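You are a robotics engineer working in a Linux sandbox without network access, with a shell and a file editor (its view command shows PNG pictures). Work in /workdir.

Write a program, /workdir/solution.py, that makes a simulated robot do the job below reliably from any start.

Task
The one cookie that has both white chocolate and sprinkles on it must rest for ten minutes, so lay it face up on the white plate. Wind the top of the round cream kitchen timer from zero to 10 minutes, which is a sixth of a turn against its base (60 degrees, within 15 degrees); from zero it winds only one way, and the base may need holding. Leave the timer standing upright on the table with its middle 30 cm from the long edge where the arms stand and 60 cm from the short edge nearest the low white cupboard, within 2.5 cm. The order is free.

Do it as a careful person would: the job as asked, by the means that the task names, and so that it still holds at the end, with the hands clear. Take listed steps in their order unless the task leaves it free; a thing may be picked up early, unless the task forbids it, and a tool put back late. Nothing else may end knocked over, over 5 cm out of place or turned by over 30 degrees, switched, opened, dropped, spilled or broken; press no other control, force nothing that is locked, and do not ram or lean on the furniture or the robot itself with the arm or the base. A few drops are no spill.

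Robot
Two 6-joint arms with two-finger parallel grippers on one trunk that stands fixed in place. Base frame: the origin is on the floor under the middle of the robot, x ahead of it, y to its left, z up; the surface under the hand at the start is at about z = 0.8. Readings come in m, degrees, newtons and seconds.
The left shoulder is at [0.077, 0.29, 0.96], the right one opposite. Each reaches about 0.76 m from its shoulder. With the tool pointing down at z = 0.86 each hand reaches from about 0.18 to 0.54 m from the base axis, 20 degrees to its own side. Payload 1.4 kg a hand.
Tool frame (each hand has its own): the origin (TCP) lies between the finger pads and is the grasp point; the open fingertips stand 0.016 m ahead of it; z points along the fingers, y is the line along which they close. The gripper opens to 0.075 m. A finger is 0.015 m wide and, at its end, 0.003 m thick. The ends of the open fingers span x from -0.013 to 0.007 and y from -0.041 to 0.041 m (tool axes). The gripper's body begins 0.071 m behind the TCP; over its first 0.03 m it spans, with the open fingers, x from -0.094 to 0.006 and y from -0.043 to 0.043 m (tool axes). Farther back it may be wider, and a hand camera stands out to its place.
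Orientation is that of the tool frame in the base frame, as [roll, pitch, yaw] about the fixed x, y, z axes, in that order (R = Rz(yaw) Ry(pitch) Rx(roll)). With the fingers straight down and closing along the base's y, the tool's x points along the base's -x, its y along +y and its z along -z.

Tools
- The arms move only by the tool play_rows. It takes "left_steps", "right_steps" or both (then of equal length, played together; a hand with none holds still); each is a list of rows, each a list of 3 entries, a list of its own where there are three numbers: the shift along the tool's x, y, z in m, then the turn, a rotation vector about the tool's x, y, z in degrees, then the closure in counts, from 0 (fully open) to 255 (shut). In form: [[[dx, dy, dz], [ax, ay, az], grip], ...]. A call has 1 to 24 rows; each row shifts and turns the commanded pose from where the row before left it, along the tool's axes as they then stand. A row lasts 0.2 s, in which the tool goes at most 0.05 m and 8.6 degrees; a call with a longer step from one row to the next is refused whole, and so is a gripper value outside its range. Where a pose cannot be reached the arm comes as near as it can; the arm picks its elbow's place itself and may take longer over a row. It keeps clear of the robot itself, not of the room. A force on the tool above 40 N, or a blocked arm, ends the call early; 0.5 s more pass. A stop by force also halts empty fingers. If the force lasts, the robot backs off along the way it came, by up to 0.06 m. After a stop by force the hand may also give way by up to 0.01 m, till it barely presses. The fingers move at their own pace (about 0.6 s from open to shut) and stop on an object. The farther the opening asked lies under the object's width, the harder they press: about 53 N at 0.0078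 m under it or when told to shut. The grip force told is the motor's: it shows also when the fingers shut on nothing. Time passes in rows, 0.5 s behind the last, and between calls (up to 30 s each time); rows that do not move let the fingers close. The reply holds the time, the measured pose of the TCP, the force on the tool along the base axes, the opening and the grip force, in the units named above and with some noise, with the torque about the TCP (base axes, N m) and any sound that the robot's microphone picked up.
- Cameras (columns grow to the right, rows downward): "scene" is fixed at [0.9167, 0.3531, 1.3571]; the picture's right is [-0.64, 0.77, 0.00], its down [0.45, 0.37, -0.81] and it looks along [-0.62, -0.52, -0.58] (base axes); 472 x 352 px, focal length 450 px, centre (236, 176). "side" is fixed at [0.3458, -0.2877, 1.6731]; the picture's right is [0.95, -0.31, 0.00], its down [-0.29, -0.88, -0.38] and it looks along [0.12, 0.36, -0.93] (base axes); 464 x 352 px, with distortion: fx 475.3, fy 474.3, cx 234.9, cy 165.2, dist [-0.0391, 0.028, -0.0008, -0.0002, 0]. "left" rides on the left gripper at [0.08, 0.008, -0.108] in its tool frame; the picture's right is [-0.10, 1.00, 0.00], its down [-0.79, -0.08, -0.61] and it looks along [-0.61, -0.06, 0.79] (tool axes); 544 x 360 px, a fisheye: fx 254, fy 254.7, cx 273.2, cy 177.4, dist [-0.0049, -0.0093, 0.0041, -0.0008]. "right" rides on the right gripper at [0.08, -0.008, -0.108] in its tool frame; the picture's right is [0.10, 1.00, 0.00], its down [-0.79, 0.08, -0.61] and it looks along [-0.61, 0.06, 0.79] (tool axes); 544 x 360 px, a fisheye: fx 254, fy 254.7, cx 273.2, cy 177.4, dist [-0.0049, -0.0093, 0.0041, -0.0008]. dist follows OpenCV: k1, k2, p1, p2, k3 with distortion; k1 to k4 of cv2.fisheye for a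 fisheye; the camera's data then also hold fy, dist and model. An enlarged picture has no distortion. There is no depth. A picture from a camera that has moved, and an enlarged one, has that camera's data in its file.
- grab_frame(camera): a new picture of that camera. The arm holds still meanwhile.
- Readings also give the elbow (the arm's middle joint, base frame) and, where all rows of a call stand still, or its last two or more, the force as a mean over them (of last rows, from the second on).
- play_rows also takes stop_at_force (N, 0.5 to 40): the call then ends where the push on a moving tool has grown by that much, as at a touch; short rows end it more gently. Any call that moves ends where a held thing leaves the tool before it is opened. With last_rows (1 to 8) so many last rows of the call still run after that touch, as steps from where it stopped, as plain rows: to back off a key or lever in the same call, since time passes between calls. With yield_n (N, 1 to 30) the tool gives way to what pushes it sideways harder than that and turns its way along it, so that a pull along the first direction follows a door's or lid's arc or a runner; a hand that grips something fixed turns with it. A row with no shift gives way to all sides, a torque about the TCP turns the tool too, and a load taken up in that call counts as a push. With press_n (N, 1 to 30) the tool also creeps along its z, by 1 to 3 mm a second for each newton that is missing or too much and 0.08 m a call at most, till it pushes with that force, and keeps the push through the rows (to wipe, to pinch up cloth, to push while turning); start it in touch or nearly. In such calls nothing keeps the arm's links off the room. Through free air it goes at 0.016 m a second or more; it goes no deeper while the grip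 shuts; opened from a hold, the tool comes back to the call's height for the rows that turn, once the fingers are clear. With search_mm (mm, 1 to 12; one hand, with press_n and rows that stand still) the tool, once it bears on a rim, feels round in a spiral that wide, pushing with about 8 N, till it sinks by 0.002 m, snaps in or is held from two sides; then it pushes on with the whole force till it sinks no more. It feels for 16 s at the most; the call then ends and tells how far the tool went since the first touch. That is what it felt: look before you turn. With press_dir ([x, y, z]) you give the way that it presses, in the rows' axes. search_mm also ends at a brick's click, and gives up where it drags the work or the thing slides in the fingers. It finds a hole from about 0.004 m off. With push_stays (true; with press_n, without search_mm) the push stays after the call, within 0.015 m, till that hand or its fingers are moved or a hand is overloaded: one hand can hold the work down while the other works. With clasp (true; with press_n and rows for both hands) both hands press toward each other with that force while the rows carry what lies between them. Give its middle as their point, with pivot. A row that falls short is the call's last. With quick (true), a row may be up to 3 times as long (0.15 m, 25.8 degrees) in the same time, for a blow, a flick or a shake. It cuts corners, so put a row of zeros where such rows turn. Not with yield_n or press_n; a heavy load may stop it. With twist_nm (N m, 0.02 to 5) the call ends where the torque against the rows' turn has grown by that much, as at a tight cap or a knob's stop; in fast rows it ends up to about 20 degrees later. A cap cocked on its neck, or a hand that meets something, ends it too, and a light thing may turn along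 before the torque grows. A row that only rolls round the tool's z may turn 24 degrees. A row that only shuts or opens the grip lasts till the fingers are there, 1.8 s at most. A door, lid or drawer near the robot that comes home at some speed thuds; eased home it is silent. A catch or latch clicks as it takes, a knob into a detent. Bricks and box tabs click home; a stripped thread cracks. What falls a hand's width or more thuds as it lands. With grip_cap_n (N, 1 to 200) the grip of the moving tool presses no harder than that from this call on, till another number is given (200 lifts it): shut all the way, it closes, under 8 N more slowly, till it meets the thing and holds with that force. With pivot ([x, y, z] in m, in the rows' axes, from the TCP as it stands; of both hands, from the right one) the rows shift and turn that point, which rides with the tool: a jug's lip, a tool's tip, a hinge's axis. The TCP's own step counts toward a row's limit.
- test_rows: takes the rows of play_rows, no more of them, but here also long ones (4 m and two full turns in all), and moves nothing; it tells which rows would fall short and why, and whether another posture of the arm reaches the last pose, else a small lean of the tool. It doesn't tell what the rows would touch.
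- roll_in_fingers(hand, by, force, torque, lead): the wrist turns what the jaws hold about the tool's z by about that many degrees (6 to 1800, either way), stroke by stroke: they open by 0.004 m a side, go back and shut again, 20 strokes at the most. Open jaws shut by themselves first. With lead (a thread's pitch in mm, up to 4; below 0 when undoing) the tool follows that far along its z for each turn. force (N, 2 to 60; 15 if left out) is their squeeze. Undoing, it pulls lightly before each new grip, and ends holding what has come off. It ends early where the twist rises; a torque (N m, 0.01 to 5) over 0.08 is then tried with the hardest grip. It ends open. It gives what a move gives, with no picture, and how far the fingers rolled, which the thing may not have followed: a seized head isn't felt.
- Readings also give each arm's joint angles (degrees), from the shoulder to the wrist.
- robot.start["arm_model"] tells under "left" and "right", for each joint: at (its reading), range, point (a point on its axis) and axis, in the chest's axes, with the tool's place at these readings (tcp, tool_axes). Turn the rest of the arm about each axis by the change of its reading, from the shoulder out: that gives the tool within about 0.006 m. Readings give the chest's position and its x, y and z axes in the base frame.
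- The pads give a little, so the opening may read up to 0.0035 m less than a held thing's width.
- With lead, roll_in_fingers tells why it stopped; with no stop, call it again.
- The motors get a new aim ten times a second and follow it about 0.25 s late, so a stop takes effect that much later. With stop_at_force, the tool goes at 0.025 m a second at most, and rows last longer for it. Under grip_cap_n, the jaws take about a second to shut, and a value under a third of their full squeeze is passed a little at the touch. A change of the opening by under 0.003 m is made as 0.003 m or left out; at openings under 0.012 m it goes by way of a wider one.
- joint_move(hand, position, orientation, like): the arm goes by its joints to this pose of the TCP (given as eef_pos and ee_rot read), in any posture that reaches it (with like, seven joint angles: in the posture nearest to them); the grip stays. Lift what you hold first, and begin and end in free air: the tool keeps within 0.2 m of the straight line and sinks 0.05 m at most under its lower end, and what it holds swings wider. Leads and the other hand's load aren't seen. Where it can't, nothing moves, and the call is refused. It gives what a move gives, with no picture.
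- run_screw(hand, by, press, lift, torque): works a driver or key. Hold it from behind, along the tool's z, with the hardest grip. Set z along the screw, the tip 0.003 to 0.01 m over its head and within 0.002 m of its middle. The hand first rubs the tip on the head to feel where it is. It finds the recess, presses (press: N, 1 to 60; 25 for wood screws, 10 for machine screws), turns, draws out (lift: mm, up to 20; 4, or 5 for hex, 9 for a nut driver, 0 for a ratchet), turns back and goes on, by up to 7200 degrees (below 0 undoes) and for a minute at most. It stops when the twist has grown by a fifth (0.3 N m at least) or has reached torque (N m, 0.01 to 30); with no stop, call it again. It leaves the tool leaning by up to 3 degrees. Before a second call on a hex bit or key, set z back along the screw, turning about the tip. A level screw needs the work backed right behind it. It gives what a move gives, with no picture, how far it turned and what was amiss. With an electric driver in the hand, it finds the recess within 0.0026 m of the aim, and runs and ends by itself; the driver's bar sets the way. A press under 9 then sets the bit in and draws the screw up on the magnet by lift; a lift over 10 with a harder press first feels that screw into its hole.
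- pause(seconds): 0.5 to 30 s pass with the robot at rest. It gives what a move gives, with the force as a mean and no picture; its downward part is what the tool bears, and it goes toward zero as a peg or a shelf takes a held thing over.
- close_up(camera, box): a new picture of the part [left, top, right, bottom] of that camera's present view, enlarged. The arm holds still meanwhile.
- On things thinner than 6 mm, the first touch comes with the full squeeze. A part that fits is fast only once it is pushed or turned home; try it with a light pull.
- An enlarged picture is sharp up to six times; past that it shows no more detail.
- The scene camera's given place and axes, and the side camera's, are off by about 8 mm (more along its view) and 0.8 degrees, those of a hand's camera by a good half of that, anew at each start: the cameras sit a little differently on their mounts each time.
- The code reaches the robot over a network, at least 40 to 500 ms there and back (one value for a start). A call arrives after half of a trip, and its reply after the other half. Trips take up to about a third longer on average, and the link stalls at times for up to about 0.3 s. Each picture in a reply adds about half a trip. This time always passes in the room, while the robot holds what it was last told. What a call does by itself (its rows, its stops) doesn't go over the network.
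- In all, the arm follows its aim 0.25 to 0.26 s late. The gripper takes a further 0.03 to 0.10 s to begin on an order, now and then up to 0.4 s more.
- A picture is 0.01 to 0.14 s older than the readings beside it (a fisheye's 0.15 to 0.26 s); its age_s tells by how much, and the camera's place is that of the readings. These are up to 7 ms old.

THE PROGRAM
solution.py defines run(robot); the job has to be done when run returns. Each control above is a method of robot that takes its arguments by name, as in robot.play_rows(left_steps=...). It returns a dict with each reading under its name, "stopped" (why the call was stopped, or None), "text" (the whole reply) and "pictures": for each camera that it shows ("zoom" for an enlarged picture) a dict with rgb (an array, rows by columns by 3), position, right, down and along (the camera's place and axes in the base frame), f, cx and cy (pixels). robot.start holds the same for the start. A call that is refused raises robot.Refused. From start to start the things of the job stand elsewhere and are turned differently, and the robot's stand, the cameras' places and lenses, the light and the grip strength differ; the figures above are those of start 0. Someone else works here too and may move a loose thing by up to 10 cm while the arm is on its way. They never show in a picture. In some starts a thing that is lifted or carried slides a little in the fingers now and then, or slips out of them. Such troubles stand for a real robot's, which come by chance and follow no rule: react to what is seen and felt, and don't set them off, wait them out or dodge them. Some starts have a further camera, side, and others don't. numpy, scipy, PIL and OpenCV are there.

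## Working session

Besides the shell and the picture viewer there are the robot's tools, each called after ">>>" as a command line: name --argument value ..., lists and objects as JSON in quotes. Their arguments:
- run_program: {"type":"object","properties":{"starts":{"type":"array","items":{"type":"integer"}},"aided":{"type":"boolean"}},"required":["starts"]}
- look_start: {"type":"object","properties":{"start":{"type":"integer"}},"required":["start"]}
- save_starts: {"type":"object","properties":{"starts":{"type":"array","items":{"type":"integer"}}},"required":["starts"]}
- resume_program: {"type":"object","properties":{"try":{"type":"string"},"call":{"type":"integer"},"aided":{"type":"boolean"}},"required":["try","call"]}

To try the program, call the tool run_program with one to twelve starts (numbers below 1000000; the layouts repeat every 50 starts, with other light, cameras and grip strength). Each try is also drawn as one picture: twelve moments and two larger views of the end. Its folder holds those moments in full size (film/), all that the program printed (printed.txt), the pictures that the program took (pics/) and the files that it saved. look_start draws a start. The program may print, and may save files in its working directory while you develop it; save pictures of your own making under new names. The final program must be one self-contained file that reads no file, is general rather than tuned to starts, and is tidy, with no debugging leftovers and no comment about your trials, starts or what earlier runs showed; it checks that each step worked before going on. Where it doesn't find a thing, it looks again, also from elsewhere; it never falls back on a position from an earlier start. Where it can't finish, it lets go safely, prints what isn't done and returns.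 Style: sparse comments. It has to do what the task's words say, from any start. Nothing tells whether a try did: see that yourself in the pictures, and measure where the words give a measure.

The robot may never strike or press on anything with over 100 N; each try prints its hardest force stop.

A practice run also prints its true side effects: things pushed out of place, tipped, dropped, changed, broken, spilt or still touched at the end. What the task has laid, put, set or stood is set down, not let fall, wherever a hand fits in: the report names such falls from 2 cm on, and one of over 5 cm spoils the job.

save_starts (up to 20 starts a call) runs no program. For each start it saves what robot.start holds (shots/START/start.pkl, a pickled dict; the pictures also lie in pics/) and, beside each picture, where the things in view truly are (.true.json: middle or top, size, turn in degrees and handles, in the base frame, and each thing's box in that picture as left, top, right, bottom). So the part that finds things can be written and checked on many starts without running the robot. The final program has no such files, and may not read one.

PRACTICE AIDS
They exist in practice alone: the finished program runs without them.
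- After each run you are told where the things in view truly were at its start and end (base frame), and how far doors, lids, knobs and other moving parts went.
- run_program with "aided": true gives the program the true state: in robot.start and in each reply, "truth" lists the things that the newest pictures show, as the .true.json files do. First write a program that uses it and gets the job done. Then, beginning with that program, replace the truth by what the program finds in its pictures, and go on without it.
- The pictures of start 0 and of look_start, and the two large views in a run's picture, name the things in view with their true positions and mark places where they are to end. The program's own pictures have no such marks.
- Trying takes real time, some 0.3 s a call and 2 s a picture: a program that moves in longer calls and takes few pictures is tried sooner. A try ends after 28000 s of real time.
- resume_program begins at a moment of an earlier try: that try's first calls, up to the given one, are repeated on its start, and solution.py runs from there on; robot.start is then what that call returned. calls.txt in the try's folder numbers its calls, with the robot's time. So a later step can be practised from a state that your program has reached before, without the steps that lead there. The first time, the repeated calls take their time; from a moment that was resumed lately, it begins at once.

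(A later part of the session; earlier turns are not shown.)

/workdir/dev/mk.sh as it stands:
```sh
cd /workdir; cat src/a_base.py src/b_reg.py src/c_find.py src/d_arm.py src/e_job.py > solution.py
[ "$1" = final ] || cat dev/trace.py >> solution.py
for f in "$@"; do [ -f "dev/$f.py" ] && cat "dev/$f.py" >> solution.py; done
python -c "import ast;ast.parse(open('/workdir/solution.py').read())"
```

```bash
cd /workdir && sh dev/mk.sh final && wc solution.py && awk 'length>120' solution.py | wc -l && sed -n 1,420p solution.py
```

```text
 1261  7275 59176 solution.py
0
"""Lays the sprinkled cookie on the plate, stands the timer at its place and winds it to ten minutes."""
import collections
import contextlib
import copy
import itertools
import math

import cv2
import numpy as np
from scipy.optimize import least_squares, minimize
from scipy.spatial.transform import Rotation

UP = np.array([0.0, 0.0, 1.0])
TABLE_Z = 0.8
STAND_REACH = 0.176
CELL = 0.0015


def unit(v):
    return v / np.linalg.norm(v, axis=-1, keepdims=True)


def turn(rotvec):
    return Rotation.from_rotvec(rotvec).as_matrix()


def rotvec(R):
    return Rotation.from_matrix(R).as_rotvec()


def wrap(degrees):
    return (degrees + 180) % 360 - 180


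def toward(degrees):
    a = np.radians(degrees)
    return np.stack([np.cos(a), np.sin(a), np.zeros_like(a)], -1)


def azimuth(v):
    return np.degrees(np.arctan2(v[..., 1], v[..., 0]))


def apart(a, b):
    return np.linalg.norm((a - b)[..., :2], axis=-1)


def blur(image, sigma):
    return cv2.GaussianBlur(image, (0, 0), sigma)


def grid(x0, x1, y0, y1, step, z):
    x, y = np.meshgrid(np.arange(x0, x1, step), np.arange(y0, y1, step), indexing='ij')
    return np.stack([x, y, np.full_like(x, z)], -1)


def tool_axes(heading, tilt):
    """Fingers closing level, leaning from straight down toward the heading (degrees)."""
    return Rotation.from_euler('yz', [-tilt, heading], degrees=True).as_matrix() @ np.diag([-1.0, 1.0, -1.0])


class View:
    """A picture with its camera. `clear` is 1 where the robot does not hide the room."""

    def __init__(self, pic, camera):
        self.camera, self.rgb = camera, pic['rgb']
        self.clear = np.ones(self.rgb.shape[:2], np.float32)
        self.pos = np.array(pic['position'], float)
        self.pivot = self.pos
        u, _, vt = np.linalg.svd(np.array([pic['right'], pic['down'], pic['along']], float).T)
        self.R = self.given_R = u @ vt
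        self.f = np.array([pic['f'], pic.get('fy', pic['f'])], float)
        self.centre = np.array([pic['cx'], pic['cy']]) - 0.5
        self.model = pic.get('model')
        self.dist = np.array(pic.get('dist', []), float)

    def moved(self, error):
        """The view turned by error[:3] about its pivot and shifted by error[3:]."""
        view, Q = copy.copy(self), turn(error[:3])
        view.R, view.pivot = Q @ self.R, self.pivot + error[3:]
        view.pos = view.pivot + Q @ (self.pos - self.pivot)
        return view

    def project(self, points):
        q = (points - self.pos) @ self.R
        r = np.maximum(np.hypot(q[..., 0], q[..., 1]), 1e-9)
        angle = np.arctan2(r, q[..., 2])
        if self.model == 'fisheye':
            ok, out = angle < 1.1, angle * np.polyval(np.r_[self.dist[::-1], 1], angle ** 2)
        else:
            ok, out = angle < 0.9, np.tan(np.minimum(angle, 0.9))
            if self.model:
                out = out * np.polyval(np.r_[self.dist[[4, 1, 0]], 1], out ** 2)
        return np.where(ok[..., None], q[..., :2] * (out / r)[..., None] * self.f + self.centre, -1e4)

    def sample(self, points, image):
        """The image's values at these points of the room, and how far each is in clear view."""
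        px = self.project(points).astype(np.float32)
        flat = px.reshape(-1, px.shape[-2], 2)
        values = cv2.remap(image, flat, None, cv2.INTER_LINEAR, borderMode=cv2.BORDER_REPLICATE)
        seen = cv2.remap(self.clear, flat, None, cv2.INTER_LINEAR) > 0.99
        return values.reshape(px.shape[:-1] + image.shape[2:]), seen.reshape(px.shape[:-1])

    def land(self, rays):
        """Where rays, given in the camera's axes, meet the table."""
        d = rays @ self.R.T
        return self.pos + d * ((TABLE_Z - self.pos[2]) / np.minimum(d[:, 2], -1e-3))[:, None]

    def blurriness(self, points):
        """The length of a pixel on a level surface at these points."""
        ray = points - self.pos
        return (ray ** 2).sum(-1) / (abs(ray[..., 2]) * self.f[0] + 1e-6)


# The arms and cameras are read some degrees wrong, so pictures are tied together by the table's grain.

SHEET = grid(0.10, 0.92, -0.60, 0.60, CELL, TABLE_Z)


def grain(view):
    """The table top's fine pattern as seen from straight above, and a weight for each cell."""
    shade, seen = view.sample(SHEET, np.log(view.rgb[..., 1:].astype(np.float32).mean(-1) + 8))
    coarse = view.blurriness(SHEET)
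    mask = (seen & (coarse < 0.006)).astype(np.float32)

    def smooth(image, sigma):
        return blur(image * mask, sigma) / (blur(mask, sigma) + 1e-4)

    fine = smooth(shade, 0.9) - smooth(shade, 4)
    fine /= np.sqrt(smooth(fine ** 2, 5)) + 0.003
    return fine * mask, mask / (1 + (coarse / CELL) ** 2).astype(np.float32)


def match_patches(a, b, reach, stride=20):
    """Places that look alike in two grains: the points in a, those in b, and how firmly each pair holds."""
    half = np.array([14, 24])
    shared = np.ones(SHEET.shape[:2], bool)
    for _, weight in (a, b):
        shared &= cv2.blur((weight > 0).astype(np.float32), (49, 29)) > 0.8
    found = []
    for i, j in itertools.product(*(range(h + reach, n - h - reach, stride) for h, n in zip(half, shared.shape))):
        if not shared[i, j]:
            continue
        (i0, j0), (i1, j1) = (i, j) - half, (i, j) + half + 1
        score = cv2.matchTemplate(b[0][i0 - reach:i1 + reach, j0 - reach:j1 + reach], a[0][i0:i1, j0:j1],
                                  cv2.TM_CCOEFF_NORMED)
        u, v = np.unravel_index(score.argmax(), score.shape)
        if score[u, v] < 0.45 or min(u, v) == 0 or max(u, v) == 2 * reach:
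            continue
        w = score[u - 1:u + 2, v - 1:v + 2].astype(float)
        cross = (w[0, 2] + w[2, 0] - w[2, 2] - w[0, 0]) / 4
        curve = np.array([[2 * w[1, 1] - w[0, 1] - w[2, 1], cross], [cross, 2 * w[1, 1] - w[1, 0] - w[1, 2]]])
        if np.linalg.det(curve) > 1e-6:
            step = np.clip(np.linalg.solve(curve, [w[2, 1] - w[0, 1], w[1, 2] - w[1, 0]]) / 2, -1, 1)
            shift = np.r_[step + (u - reach, v - reach), 0] * CELL
            firmness = np.linalg.cholesky(curve / (1.05 - w[1, 1])).T * 3 / CELL
            found.append((SHEET[i, j], SHEET[i, j] + shift, firmness))
    return [np.array(column) for column in zip(*found)]


def rays_to(view, points):
    return (points - view.pos) @ view.R


def misfit(a, b, firmness):
    return np.einsum('nij,nj->ni', firmness, (a - b)[:, :2])


def tolerant(errors, scale):
    """Residuals whose squares sum to a Cauchy loss, so that false matches count for little."""
    size = (errors ** 2).sum(1) / scale ** 2 + 1e-12
    return (errors * np.sqrt(np.log1p(size) / size)[:, None]).ravel()


def register(view, pattern, error, reaches, spread):
    """The error of a view's pose that lays its grain on the pattern, and how many patches then agree."""
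    agree = 0
    for reach in reaches:
        now = view.moved(error)
        found = match_patches(grain(now), pattern, reach)
        if not found:
            break
        rays = rays_to(now, found[0])

        def errors(e):
            return misfit(view.moved(e).land(rays), *found[1:])

        for scale in (reach, reach / 3, 1):
            error = least_squares(lambda e: np.r_[tolerant(errors(e), scale), e / spread], error,
                                  x_scale=spread, ftol=1e-4).x
        agree = int((np.linalg.norm(errors(error), axis=1) < 2).sum())
    return error, agree


def spread_of(degrees, metres):
    return np.repeat([math.radians(degrees), metres], 3)


def fit_offsets(samples):
    """The joint offsets that best explain these errors of the tool's pose, and what they leave of each."""
    weight = 1 / spread_of(0.3, 0.002)
    rows = np.vstack([levers * weight[:, None] for levers, _ in samples] + [np.eye(6) / math.radians(3)])
    wanted = np.concatenate([error * weight for _, error in samples] + [np.zeros(6)])
    offsets = np.linalg.lstsq(rows, wanted, rcond=None)[0]
    return offsets, np.array([error - levers @ offsets for levers, error in samples])


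def rough_fits(views, scene):
    """Those of one hand's views that can be laid on the scene camera's picture, each with its error."""
    pattern, spread = grain(scene), spread_of(4, 0.006)
    starts = [np.r_[UP * yaw, toward(azimuth(scene.R[:, 2])) * shift]
              for yaw in np.radians([-7, -3.5, 0, 3.5, 7]) for shift in (-0.03, 0, 0.03)]
    error, _, best = max(((*register(view, pattern, start, (26,), spread), view)
                          for view in views[:2] for start in starts), key=lambda trial: trial[1])
    offsets = fit_offsets([(best.levers, np.r_[error[:3], 0, 0, 0])])[0]
    fits = [register(view, pattern, error + (view.levers - best.levers) @ offsets, (16, 8), spread) for view in views]
    return [(view, error) for view, (error, agree) in zip(views, fits) if agree >= 20]


def adjust(views, errors, prior):
    """Refines the errors of all views at once, by the patches that any two of them share."""
    for reach in (12, 5):
        now = [v.moved(e) for v, e in zip(views, errors)]
        grains = [grain(v) for v in now]
        ties = []
        for i, j in itertools.combinations(range(len(views)), 2):
            found = match_patches(grains[i], grains[j], reach, 26)
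            if found:
                ties.append((i, rays_to(now[i], found[0]), j, rays_to(now[j], found[1]), found[2]))
        height = sum(v.pos[2] - TABLE_Z for v in now)

        def residuals(x, scale):
            x = x.reshape(-1, 6)
            posed = [v.moved(e) for v, e in zip(views, x)]
            gaps = np.concatenate([misfit(posed[i].land(a), posed[j].land(b), w) for i, a, j, b, w in ties])
            return np.r_[tolerant(gaps * height / sum(v.pos[2] - TABLE_Z for v in posed), scale), prior(x)]

        for scale in (reach / 3, 1) if ties else ():
            fit = least_squares(residuals, np.ravel(errors), args=(scale,), x_scale=0.01, ftol=1e-4)
            errors = fit.x.reshape(-1, 6)
    return errors


def mosaic(views):
    grains = [grain(v) for v in views]
    weight = sum(w for _, w in grains)
    return sum(g * w for g, w in grains) / (weight + 1e-6), weight


def logs(view):
    return np.log(view.rgb.astype(np.float32) + 12)


def paleness(view):
    """High on white and cream things, low on the wood, and much the same in light and shade."""
    return logs(view) @ np.float32([-1, 0, 1])


def pinkness(view):
    return logs(view) @ np.float32([1, -2, 1])


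def edge_steps(views, outward, span, depths):
    """For lines across the way outward (degrees), at these depths: how colour and brightness change all along each."""
    line = np.arange(*span, 0.004)[:, None] * toward(outward + 90) + TABLE_Z * UP
    points = line + depths[:, None, None] * toward(outward)
    steps = []
    for view in views:
        colour, seen = view.sample(points, np.dstack([pinkness(view), logs(view)[..., 1]]))
        seen &= view.blurriness(points) < 0.005
        hue, shade = np.moveaxis(colour[4:] - colour[:-4], -1, 0)
        steps.append(np.ma.array([hue + 0.08 * abs(shade), shade], mask=[~(seen[4:] & seen[:-4])] * 2))
    steps = np.ma.concatenate(steps, 2)
    return np.pad(np.where(steps.count(2) > 60, np.ma.median(steps, 2).filled(0), 0), ((0, 0), (2, 2)))


def plain_peak(steps):
    best = steps.argmax()
    rival = steps[abs(np.arange(len(steps)) - best) > 8].max()
    return best if steps[best] > max(0.025, 1.5 * rival) else None


def table_corner(views):
    """Where the long edge at the arms meets the short edge to their right, and the table's turn."""
    back, right = np.arange(-0.42, -0.11, CELL), np.arange(0.25, 0.62, CELL)
    trials = [(slant, edge_steps(views, 180 + slant, (-0.35, 0.35), back),
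               edge_steps(views, 270 + slant, (0.32, 0.75), right)) for slant in np.arange(-3, 3.1, 0.5)]
    slant, (long, shade), (short, _) = max(trials, key=lambda trial: trial[1][0].max() + trial[2][0].max())
    stand = (shade * (back > -STAND_REACH)).argmin()  # the robot's dark stand makes a stronger edge than the table
    long, short = plain_peak(long[:stand - 5]) or stand, plain_peak(short)
    if short is None:
        return None
    return TABLE_Z * UP + back[long] * toward(180 + slant) + right[short] * toward(270 + slant), slant


def radii(reach, step):
    k = np.arange(-round(reach / step), round(reach / step) + 1) * step
    return np.meshgrid(k, k, indexing='ij')


def mean_under(values, seen, shape):
    """The mean of the seen values under this shape about each cell; nan where too little is seen."""
    shape = shape.astype(np.float32) / shape.sum()
    share = cv2.filter2D(seen.astype(np.float32), -1, shape, borderType=cv2.BORDER_CONSTANT)
    total = cv2.filter2D(values * seen, -1, shape, borderType=cv2.BORDER_CONSTANT)
    return np.where(share > 0.5, total / np.maximum(share, 0.5), np.nan)


def peaks(score, points, least, gap):
    score, found = np.nan_to_num(score, nan=-9.0), []
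    while score.max() > least and len(found) < 10:
        point = points.reshape(-1, 3)[score.argmax()]
        found.append(np.r_[point[:2], TABLE_Z])
        score[apart(points, point) < gap] = -9
    return found


def pale_discs(view, area, radius, height, least, half=False):
    """Places where a disc of this size, at this height, is paler than what lies round it, or round half of it."""
    step = radius / 14
    points = grid(*area, step, TABLE_Z + height)
    pale, seen = view.sample(points, paleness(view))
    x, y = radii(radius * 1.4, step)
    r, angle = np.hypot(x, y) / radius, np.degrees(np.arctan2(y, x))
    steps = []
    for way in range(0, 360, 45):
        sector = abs(wrap(angle - way)) < 30
        steps.append(mean_under(pale, seen, sector & (r > 0.6) & (r < 0.98))
                     - mean_under(pale, seen, sector & (r > 1.02) & (r < 1.4)))
    steps = np.sort(np.nan_to_num(steps), 0)
    return peaks((steps[4:] if half else steps[1:6]).mean(0), points, least, radius)


def scale_print():
    """The dial's scale, unrolled: rows of 0.5 mm from the top down, a column to each degree."""
    fine = np.zeros((200, 1440), np.float32)

    def row(height):
        return round((SCALE_TOP - height) * 1e4)

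    fine[row(0.035):row(0.0338)] = 0.7
    for minute in range(60):
        fine[row(0.039 if minute % 5 else 0.0428):row(0.035), 24 * minute + 58 - 1440:][:, :4] = 0.7
    for minute in (0, 10, 20, 40, 50):
        text = cv2.putText(np.zeros((80, 140), np.uint8), str(minute), (10, 65), cv2.FONT_HERSHEY_SIMPLEX, 2, 255, 9)
        x, y, w, h = cv2.boundingRect(text)
        half = 15 * len(str(minute))
        glyphs = cv2.resize(text[y:y + h, x:x + w], (2 * half, 52), interpolation=cv2.INTER_AREA)
        fine[row(0.0489):row(0.0437), 24 * minute + 60 - half:][:, :2 * half] = glyphs / 255
    fine = np.roll(fine, -58, 1)
    return blur(np.tile(cv2.resize(fine, (360, 40), interpolation=cv2.INTER_AREA), 2), 0.6)[:, :480]


TIMER_RADIUS = 0.031
SCALE_TOP = 0.051
SCALE = scale_print()


def ink(view, point):
    """How much darker than its surroundings each pixel is, at the size of print on a thing at this point."""
    per_mm = view.f[0] * 0.001 / np.linalg.norm(point - view.pos)
    grey = blur(view.rgb.astype(np.float32).mean(-1), 0.25 * per_mm)
    size = 2 * round(1.5 * per_mm) + 1
    paper = cv2.morphologyEx(grey, cv2.MORPH_CLOSE, cv2.getStructuringElement(cv2.MORPH_ELLIPSE, (size, size)))
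    return np.sqrt(np.clip(1 - grey / (paper + 1), 0.01, 0.5))


def unroll(view, image, foot, angles, heights):
    return view.sample(foot + TIMER_RADIUS * toward(angles) + UP * heights[:, None, None], image)[0]


def slide(scale, strip):
    return cv2.matchTemplate(scale, strip, cv2.TM_CCOEFF_NORMED)[0] * (strip.std() > 0.01)


def upright(strip):
    """The ticks and numerals alone, as any dark rim looks like the line under them."""
    return strip - strip.mean(1, keepdims=True)


def fit_timer(view, guess, height_doubt):
    """Lays the printed scale on the picture. Gives the likeness and the middle of the timer's foot."""
    marks = ink(view, guess)
    angles = azimuth(view.pos - guess) + np.arange(-52, 53)

    def strip(foot, play=0):
        return unroll(view, marks, foot, angles, SCALE_TOP - 0.0005 * (np.arange(-play, 40 + play) + 0.5))

    def cost(foot):
        return 0.01 * ((foot[2] - TABLE_Z) / height_doubt) ** 2 - slide(SCALE, strip(foot)).max()

    def polish(foot):
        ray = unit(foot + UP * 0.04 - view.pos)
        foot = min((foot + ray * k for k in np.arange(-0.07, 0.07, 0.003)), key=cost)
        simplex = foot + np.array([0 * UP, ray * 0.003, across * 0.002, UP * 0.0005])
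        options = dict(initial_simplex=simplex, xatol=2e-4, fatol=1e-3)
        foot = minimize(cost, foot, method='Nelder-Mead', options=options).x
        return np.minimum(slide(SCALE, strip(foot)), slide(upright(SCALE), upright(strip(foot)))).max(), foot

    across, play, trials = unit(np.cross(guess - view.pos, UP)), 56, []
    for side in np.arange(-0.014, 0.0141, 0.002):
        tall = strip(guess + across * side, play)
        scores = np.array([slide(SCALE, tall[k:k + 40]).max() for k in range(2 * play + 1)])
        for _ in range(2):
            k = scores.argmax()
            trials.append((scores[k], guess + across * side + UP * 0.0005 * (play - k)))
            scores[max(k - 12, 0):k + 12] = 0
    trials.sort(key=lambda trial: -trial[0])
    return max((polish(foot) for _, foot in trials[:4]), key=lambda fit: fit[0])


def zero_likeness(view, foot):
    """For each whole degree of bearing, how well the numerals fit with their zero there."""
    first = round(azimuth(view.pos - foot)) - 60
    strip = unroll(view, ink(view, foot), foot, first + np.arange(121), SCALE_TOP - 0.0005 * (np.arange(30) + 0.5))
    return slide(SCALE[:30], strip)[(first - np.arange(360)) % 360]


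def find_mark(view, foot):
    """The bearing of the red mark on the timer's base, if this picture shows it."""
```

```bash
cd /workdir && sed -n 420,850p solution.py
```

```text
    """The bearing of the red mark on the timer's base, if this picture shows it."""
    angles = azimuth(view.pos - foot) + np.arange(-70, 71)
    red = unroll(view, logs(view) @ np.float32([1, -1, 0]), foot, angles, np.arange(0.026, 0.0315, 0.0005))
    red = np.median(red, 0)
    stripe = red[6:-6] - np.maximum(red[:-12], red[12:])
    if stripe.max() > 0.2:
        near = slice(max(stripe.argmax() - 4, 0), stripe.argmax() + 5)
        return wrap(np.average(angles[6:-6][near], weights=stripe[near].clip(0)))
    return None


def outlines(view, points, step):
    """How plain an edge lies at each of these points, and which of them are in view."""
    colour, seen = view.sample(points, logs(view))
    colour = blur(colour, 0.0007 / step)
    slope = np.sqrt(sum((np.gradient(colour, step * 1000, axis=k) ** 2).sum(-1) for k in (0, 1)))
    return np.tanh(slope / 0.08), seen


def cookie_ring(ray, x, y, radius):
    """A ring about a cookie, whose thickness makes it look longer along the line of sight."""
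    forward = unit(ray[:2])
    stretch = 1 + min(0.12 * np.linalg.norm(ray[:2]) / abs(ray[2]), 0.35)
    r = np.hypot((x * forward[0] + y * forward[1]) / stretch, x * forward[1] - y * forward[0])
    return abs(r - radius) < 0.003


def cookie_likeness(view, middle):
    """How well the face fits a drawing of it, times how plain the outline is where it is faintest."""
    x, y = radii(0.036, 0.001)
    points = middle + np.dstack([x, y, np.full_like(x, 0.002)])
    edge, seen = outlines(view, points, 0.001)
    rim, bearing = cookie_ring(middle - view.pos, x, y, 0.0245), azimuth(points - middle)
    faintest = min((edge * seen)[rim & (abs(wrap(bearing - way)) < 23)].mean() for way in range(0, 360, 45))
    colours = np.dstack([paleness(view), pinkness(view), logs(view)[..., 1]])
    face = blur(view.sample(points + UP * 0.0055, colours)[0], 1.5)[10:-10, 10:-10]
    x, y = radii(0.021, 0.001)
    fits, disc = [], np.float32(np.hypot(x, y) < 0.021)
    for way in toward(np.arange(0, 360, 15)):
        dipped = np.clip((x * way[0] + y * way[1] - 0.001) / 0.004, 0, 1)
        heap = np.exp(-(np.hypot(x - 0.014 * way[0], y - 0.014 * way[1]) / 0.008) ** 2)
        drawing = np.float32(np.dstack([dipped, heap]) @ [[0.42, 0.17, 0], [0.25, 0.45, -0.2]])
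        fits.append(cv2.matchTemplate(face, drawing, cv2.TM_CCOEFF_NORMED, mask=disc))
    return np.nan_to_num(fits, posinf=0).max() * faintest


def cookie_scores(view, area, step, floor):
    """For each place: how plainly it shows a round rim, a chocolate half, and sprinkles on that half."""
    points = grid(*area, step, floor + 0.002)
    edge, seen = outlines(view, points, step)
    ray, (x, y) = points.mean((0, 1)) - view.pos, radii(0.05, step)
    rim, beyond = (mean_under(edge, seen, cookie_ring(ray, x, y, radius)) for radius in (0.0245, 0.032))
    pale, seen = view.sample(points + UP * 0.0055, paleness(view))
    pink, _ = view.sample(points + UP * 0.0065, pinkness(view))
    specks = np.sqrt(cv2.cornerMinEigenVal(view.sample(points + UP * 0.0065, logs(view)[..., 1])[0], 3).clip(0))
    topping, out = np.full(rim.shape, -9.0), np.hypot(x, y)

    def excess(values, here, there):
        return mean_under(values, seen, here) - mean_under(values, seen, there)

    for way in toward(np.arange(0, 360, 30)):
        ahead = x * way[0] + y * way[1]
        heap = np.hypot(x - 0.014 * way[0], y - 0.014 * way[1]) < 0.007
        bare, dipped = (out < 0.021) & (ahead < -0.002), (out < 0.022) & (ahead > 0.007) & ~heap
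        beside = (abs(out - 0.037) < 0.005) & (ahead < 0)
        signs = (excess(pale, dipped, bare), 1.5 * excess(pink, heap, dipped), 6 * excess(specks, heap, bare),
                 2 * excess(pale, beside, bare) + 0.16)
        topping = np.fmax(topping, np.min(signs, 0))
    return points, rim - beyond, topping


class Blocked(Exception):
    """A step cannot be done as things stand."""


class Setback(Exception):
    """A step went wrong, and can be tried again after a new look."""


OPEN, BITE, STEP_DOWN = 0.075, 0.003, 0.005
GENTLE, JAW_STIFFNESS = 5, 4000  # in N, and N per m
STIFFNESS = np.array([80, 80, 80, 14, 10, 10])  # of the joints, in N m per radian
FINGERTIPS = np.array([[0.005, -0.039, 0.016], [0.005, 0.039, 0.016]])

# The open hand as balls: x, y, z in the tool's frame and the radius, in mm.
HAND = np.array([(x, side * y, z, r) for side in (-1, 1) for x, y, z, r in (
    (-1, 39, 10, 7), (-6, 42, -4, 10), (-12, 48, -20, 15), (-15, 55, -48, 20), (-45, 52, -48, 22), (-80, 40, -68, 22),
    (-45, 15, -100, 45))] + [(-45, 0, -155, 35), (-110, 0, -180, 45), (40, 0, -110, 22), (85, 0, -126, 16)]) / 1000


def clearance(pos, R, things):
    """The least gap from the open hand to these cylinders (foot, radius, height), or from its camera to the table."""
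    balls = pos + HAND[:, :3] @ R.T
    gaps = [np.hypot((apart(balls, foot) - radius).clip(0), (balls[:, 2] - TABLE_Z - height).clip(0)) - HAND[:, 3]
            for foot, radius, height in things]
    return np.min(gaps, initial=balls[-1, 2] - TABLE_Z - HAND[-1, 3])


class Arm:
    """Moves in true poses: the read ones, corrected by joint offsets that are learnt from the hand's pictures."""

    def __init__(self, robot, side):
        self.robot, self.side, self.sign = robot, side, 1 if side == 'left' else -1
        model, chest = robot.start['arm_model'][side], np.array(robot.start['chest position'])
        points, axes = chest + model['point'], np.array(model['axis'])
        self.limits = np.array(model['range'])[[1, 3, 4, 5, 6]]
        self.foot, self.shoulder_out = np.r_[points[0, :2], points[1, 2]], apart(points[1], points[0])
        upper, fore = points[3] - points[1], points[4] - points[3]
        self.upper, self.fore = np.linalg.norm(upper), np.linalg.norm(fore)
        self.crook = model['at'][3] - math.degrees(math.acos(unit(upper) @ unit(fore)))
        wrist = points[6] + axes[6] * ((points[5] - points[6]) @ axes[6])
        self.link = np.linalg.norm(wrist - points[4])
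        self.wrist = np.array(model['tool_axes']) @ (wrist - chest - model['tcp'])
        self.grip, self.mount, self.clear = 0, np.zeros(3), None
        self.samples, self.offsets, self.rest, self.sighted = [], np.zeros(6), np.zeros(6), np.zeros(6)
        self.read(robot.start)

    def read(self, reply):
        self.read_pos = np.array(reply[self.side + '_eef_pos'])
        self.read_R = Rotation.from_euler('xyz', reply[self.side + '_ee_rot'], degrees=True).as_matrix()
        self.opening, self.squeeze = reply[self.side + '_opening'], reply[self.side + '_finger_force']
        self.support = reply[self.side + '_wrist_force'][2]

    def posture(self, pos, R):
        """The room to the nearest limit (degrees, or 2.5 mm of reach), and how each joint would move this pose."""
        wrist = pos + R @ self.wrist
        out = toward(azimuth(wrist - self.foot))
        across, z = np.cross(UP, out), R[:, 2]
        pitch = math.atan2(-z[2], z @ out)
        shoulder = self.foot + out * self.shoulder_out
        knuckle = wrist - self.link * (math.cos(pitch) * out - math.sin(pitch) * UP)
        span = knuckle - shoulder
        cosine = (span @ span - self.upper ** 2 - self.fore ** 2) / (2 * self.upper * self.fore)
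        bend = math.acos(np.clip(cosine, -1, 1))
        lean = math.atan2(span @ out, span[2]) - math.atan2(self.fore * math.sin(bend),
                                                            self.upper + self.fore * math.cos(bend))
        elbow = shoulder + self.upper * (math.sin(lean) * out + math.cos(lean) * UP)
        swivel = -math.sin(pitch) * out - math.cos(pitch) * UP
        roll = math.atan2(R[:, 0] @ np.cross(z, swivel), R[:, 0] @ swivel)
        angles = np.degrees([lean, bend, pitch - lean - bend, math.asin(z @ across), roll])
        angles += [0, self.crook, 90 - self.crook, 90, 0]
        spare = self.upper + self.fore - np.linalg.norm(span) - 0.005  # a nearly straight arm shakes
        room = min(*(angles - self.limits[:, 0]), *(self.limits[:, 1] - angles), spare / 0.0025)
        axes = np.array([UP, across, across, across, swivel, z])
        levers = pos - np.array([self.foot, shoulder, elbow, knuckle, wrist, wrist])
        return room, np.hstack([axes, np.cross(axes, levers)]).T

    def room(self, pos, R):
        return self.posture(*self.as_read(pos, R, 1))[0]

    def levers(self):
        return self.posture(self.read_pos, self.read_R)[1]

    def learn(self, levers, error):
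        self.samples.append((levers, error))
        self.offsets, rests = fit_offsets(self.samples)
        self.rest, self.sighted = rests[-1], np.zeros(6)

    def error(self, levers=None):
        return (self.levers() if levers is None else levers) @ self.offsets + self.rest + self.sighted

    def pose(self):
        error = self.error()
        return self.read_pos + error[3:], turn(error[:3]) @ self.read_R

    def play(self, rows, **options):
        for first in range(0, len(rows), 24):
            reply = self.robot.play_rows(**{self.side + '_steps': rows[first:first + 24]}, **options)
            self.read(reply)
            if reply['stopped']:
                raise Setback(f'the {self.side} arm was stopped: {reply["stopped"]}')

    def as_read(self, pos, R, rounds=5):
        """What the readings are when the hand is truly in this pose."""
        read = pos, R
        for _ in range(rounds):
            error = self.error(self.posture(*read)[1])
            read = pos - error[3:], turn(-error[:3]) @ R
        return read

    def rows(self, pos, R, new_pos, new_R, step, spin):
        shift, twist = new_pos - pos, rotvec(R.T @ new_R)
        n = math.ceil(max(3, np.linalg.norm(shift) / step, math.degrees(np.linalg.norm(twist)) / spin))
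        return [[(shift / n @ R @ turn(twist * k / n)).tolist(), np.degrees(twist / n).tolist(), self.grip]
                for k in range(n)]

    def move(self, pos, R, step=0.04, spin=7.0):
        """Adds the way from the present pose to the command, so a push or a sag is kept up."""
        self.play(self.rows(self.read_pos, self.read_R, *self.as_read(pos, R), step, spin))

    def bear_down(self, path):
        """Follows poses, each with a downward force, by aiming as far beyond them as the soft joints give way."""
        aims = [(self.read_pos, self.read_R)]
        for pos, R, force in path:
            pos, R = self.as_read(pos, R)
            levers = self.posture(pos, R)[1]
            bends = -force * levers[5] / STIFFNESS
            bends /= max(np.linalg.norm(levers[3:] @ bends) / 0.085, 1)  # farther off, the arm counts as blocked
            for _ in range(8):
                give = self.posture(pos, R)[1] @ bends / 8
                pos, R = pos + give[3:], turn(give[:3]) @ R
            aims.append((pos, R))
        self.play([row for a, b in zip(aims, aims[1:]) for row in self.rows(*a, *b, 0.01, 4)])

    def settle(self, pos, R, within=0.002, **pace):
        """Moves there and makes up for what friction in the joints has held back."""
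        for _ in range(4):
            now, now_R = self.pose()
            if np.linalg.norm(pos - now) < within and np.linalg.norm(rotvec(R @ now_R.T)) < within / 0.08:
                break
            self.move(pos, R, **pace)

    def shift(self, by, step=0.01):
        pos, R = self.pose()
        self.move(pos + by, R, step)

    def glide(self, pos, R):
        """Moves in short legs, each of which makes up for the sag of the last."""
        start, start_R = self.pose()
        twist = rotvec(R @ start_R.T)
        legs = math.ceil(max(apart(pos, start) / 0.06, np.linalg.norm(twist) / 0.6, 1))
        for part in np.arange(1, legs + 1) / legs:
            self.move(start + (pos - start) * part, turn(twist * part) @ start_R, 0.015, 6)

    def touch_down(self, pos, R):
        """Lowers the hand to about this pose, till it is borne, and eases the push again."""
        held, sliding = 0.0, False
        for _ in range(24):
            before, before_R = self.pose()
            if before[2] < pos[2] - 0.012:
                return
            if held and sliding:
                self.move(before - UP * STEP_DOWN, before_R)
            else:
                self.move(np.r_[pos[:2], before[2] - STEP_DOWN], R)
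            sunk = before[2] - self.pose()[0][2]
            held = held + STEP_DOWN - sunk if sunk < 0.4 * STEP_DOWN else 0.0
            sliding |= sunk > 0.7 * STEP_DOWN
            expected = sliding and before[2] < pos[2] + 0.004
            if self.support > 8 or held > (0.006 if expected else 0.018):  # joint friction holds it for a while too
                return self.shift(UP * held)

    def fingers(self, opening, cap=200):
        self.grip = int(np.clip(255 * (1 - opening / OPEN), 0, 255))
        self.play([[[0, 0, 0], [0, 0, 0], self.grip]] * (1 if opening else 4), grip_cap_n=cap)

    def pinch(self, widest, narrowest):
        """Feels its way in till the fingers just hold, as shutting under a cap overshoots.

        Each bite is the jaws' smallest step, from an opening chosen so that it cannot press harder than GENTLE.
        """
        start = widest + BITE
        for _ in range(25):
            self.fingers(start + 0.0045)
            self.fingers(start + 0.0004)
            if self.opening < start - 0.0002:
                continue
            before = self.opening
            self.fingers(before - 0.75 * BITE)  # asks for less, so that jaws which stop short don't bite again
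            start = min(start, before - (GENTLE - self.squeeze) / JAW_STIFFNESS)
            if self.squeeze > GENTLE / 2 or start < narrowest + BITE:
                break

    def holding(self):
        return self.squeeze > 1.5 and self.opening > 0.04

    def park(self):
        """Goes up and back, out of the scene camera's way."""
        home = np.array([0.21, 0.38 * self.sign, 0.97])
        pos, R = self.pose()
        if pos[2] < TABLE_Z + 0.09:
            self.move(np.r_[pos[:2] - 0.03 * R[:2, 2], TABLE_Z + 0.11], R, 0.02)
        if np.linalg.norm(pos - home) > 0.04:
            self.move(home, tool_axes(0, 0))
        self.sighted = np.zeros(6)

    def picture(self):
        self.read(self.robot.pause(seconds=0.5))
        view = View(self.robot.grab_frame(camera=self.side)['pictures'][self.side], self.side)
        view.pivot, view.tool, view.levers = self.read_pos, self.read_R, self.levers()
        return view

    def mounted(self, view):
        view.pos, view.clear = view.pos + view.tool @ self.mount, self.clear
        return view

    def find_mount(self, views):
        """Finds how the camera sits on the hand from the fingertips, which are dark in all its pictures."""
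        view = views[0]
        red = np.max([v.rgb[..., 0] for v in views], 0)
        dark = (red < 0.6 * np.percentile(red[:len(red) // 2], 60)).astype(np.uint8)
        self.clear = cv2.erode(1 - dark, np.ones((7, 7))).astype(np.float32)
        tips = view.pivot + FINGERTIPS @ view.tool.T
        middle, level = view.project(tips).mean(0).astype(int)
        parts = cv2.connectedComponents(dark[level - 60:level + 100])[1]
        seen = []
        for left in (middle - 120, middle):
            part = parts[:, left:left + 120]
            rows, columns = np.nonzero(part == np.bincount(part[110:].ravel(), minlength=2)[1:].argmax() + 1)
            if len(rows):
                seen.append([left + columns[rows <= rows.min() + 1].mean(), level - 60.5 + rows.min()])
        if len(seen) == 2:
            fit = least_squares(lambda m: np.r_[(view.project(tips - view.tool @ m) - seen).ravel(), m * 50],
                                np.zeros(3), x_scale=0.001)
            if fit.cost < 8:
                self.mount = fit.x


TIMER_HEIGHT, DIAL_GRIP, DIAL_SLACK = 0.062, 0.043, 0.016
PLATE_RADIUS, PLATE_HEIGHT, PLATE_FLOOR = 0.085, 0.02, 0.005
COOKIE_RADIUS, COOKIE_HEIGHT = 0.027, 0.01
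HOVER_Z = TABLE_Z + 0.085
FROM_LONG_EDGE, FROM_SHORT_EDGE = 0.30, 0.60
WINDING = 63  # a little over a sixth of a turn, as the timer starts to run down at once
GIVE = 2  # degrees that the hand turns before the dial follows
PRESS = 15  # newtons
RUN_DOWN = 360 / 3600
STAND, LAY, WIND = 'stand the timer at its place', 'lay the cookie on the plate', 'wind the timer'
NEEDS = {STAND: {'timer'}, LAY: {'cookie', 'plate'}, WIND: {'timer'}}

# The left hand's places for looking at the table: position, heading, tilt. The right hand's mirror them.
LOOKOUTS = (((0.36, 0.10, 0.98), -40, 3), ((0.48, 0.16, 0.99), -10, 15), ((0.37, 0.31, 0.98), 35, 3))


class Way(collections.namedtuple('Way', 'cost arm spot heading tilt')):
    """How a hand comes down on a spot."""

    def stance(self, spot):
        """The pose in which the fingers' lowest corners are level with this spot and the pads straddle it."""
        sine, cosine = math.sin(math.radians(self.tilt)), math.cos(math.radians(self.tilt))
        return (spot + UP * (0.016 * cosine + 0.005 * sine) - toward(self.heading) * (0.002 + 0.008 * sine),
                tool_axes(self.heading, self.tilt))

    def hover(self):
        return self.stance(np.r_[self.spot[:2], HOVER_Z] - toward(self.heading) * (0.015 + 0.0008 * self.tilt))

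    def resembles(self, other):
        return self.arm is other.arm and abs(wrap(self.heading - other.heading)) < 25


def awkwardness(way, things):
    """The cost of a way; infinite if the arm can't come that way, or would touch something."""
    (low, R), (high, _) = way.stance(way.spot), way.hover()
    room = min(way.arm.room(low, R), way.arm.room(high, R))
    if room < 2:
        return math.inf
    gap = min(clearance(low + (high - low) * part, R, things) for part in (0, 0.3, 0.6))
    if gap < 0.002:
        return math.inf
    return ((max(20 - room, 0) / 8) ** 2 + (4 / room) ** 2 + (max(0.025 - gap, 0) / 0.007) ** 2
            + ((way.tilt - 20) / 40) ** 2 + (wrap(way.heading - azimuth(way.spot - way.arm.foot)) / 70) ** 2)


def grasps(arm, spot, slack, things):
    """The usable ways onto a spot, or up to `slack` short of it."""
    headings = azimuth(spot - arm.foot) + np.arange(-90, 91, 10)
    for heading, tilt, short in itertools.product(headings, range(10, 67, 4), {0, slack / 2, slack}):
        way = Way(0, arm, spot - toward(heading) * short, heading, tilt)
        cost = awkwardness(way, things) + (short / 0.008) ** 2
        if cost < math.inf:
            yield way._replace(cost=cost)


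def cheapest(ways):
    return min((way for way in ways if way.cost < math.inf), key=lambda way: way.cost, default=None)


def easiest(takes, puts, tipping, turn_cost):
    """The best pair of a way to take a thing and a way to put it, which tips it by so many degrees at most."""
    if not takes or not puts:
        return None
    a, b = (np.array([(way.cost, way.arm.sign, way.heading, way.tilt) for way in ways]).T for ways in (takes, puts))
    hands, turns, tips = b[1:, None] - a[1:, :, None]
    cost = a[0][:, None] + b[0] + turn_cost(turns) + abs(tips) / 3
    cost[(hands != 0) | (abs(tips) > tipping)] = math.inf
    i, j = np.unravel_index(cost.argmin(), cost.shape)
    return (takes[i], puts[j]) if cost[i, j] < math.inf else None


def distance_to_line(point, a, b):
    part = np.clip((point - a)[:2] @ (b - a)[:2] / (apart(a, b) ** 2 + 1e-9), 0, 1)
    return apart(point, a + (b - a) * part)


def plate_height(out):
    return np.interp(out, [0.035, PLATE_RADIUS], [PLATE_FLOOR, PLATE_HEIGHT])


def around(point, reach):
    return point[0] - reach, point[0] + reach, point[1] - reach, point[1] + reach


class Job:
    def __init__(self, robot):
        self.robot = robot
        self.left, self.right = self.arms = Arm(robot, 'left'), Arm(robot, 'right')
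        self.scene_error = np.zeros(6)
        self.pattern = self.area = self.goal = None
        self.timer = self.plate = self.cookie = self.cookie_seen_from = None
        self.zero = self.wound = 0
        self.read_at = None
        self.failed, self.lost, self.asides = [], set(), itertools.cycle((0, -1, 1))
        self.todo = [STAND, LAY, WIND]

    def clock(self):
        return self.robot.pause(seconds=0.5)['time_s']

    def failures(self, point):
        """The ways in which a hand has come to this place for nothing."""
        return [way for way in self.failed if apart(way.spot, point) < 0.025]

    def doubted(self, point):
        return len(self.failures(point)) > 1

    # Looking

    def scene(self):
        view = View(self.robot.grab_frame(camera='scene')['pictures']['scene'], 'scene')
        red = blur(view.rgb[..., 0].astype(np.float32), 1)
        view.clear = cv2.erode((red > 0.35 * np.percentile(red, 75)).astype(np.float32), np.ones((5, 5)))
        return view.moved(self.scene_error)

    def look(self, arm):
        """A picture from the hand, which also corrects the arm's pose where it shows enough of the table."""
        view = arm.mounted(arm.picture())
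        change, agree = max((register(view.moved(arm.error()), self.pattern, np.zeros(6), reaches, spread_of(1, 0.004))
                             for reaches in ((12, 5), (26, 12, 5))), key=lambda fit: fit[1])
        if agree >= 20:
            arm.learn(view.levers, arm.error() + change)
        return view.moved(arm.error())
```

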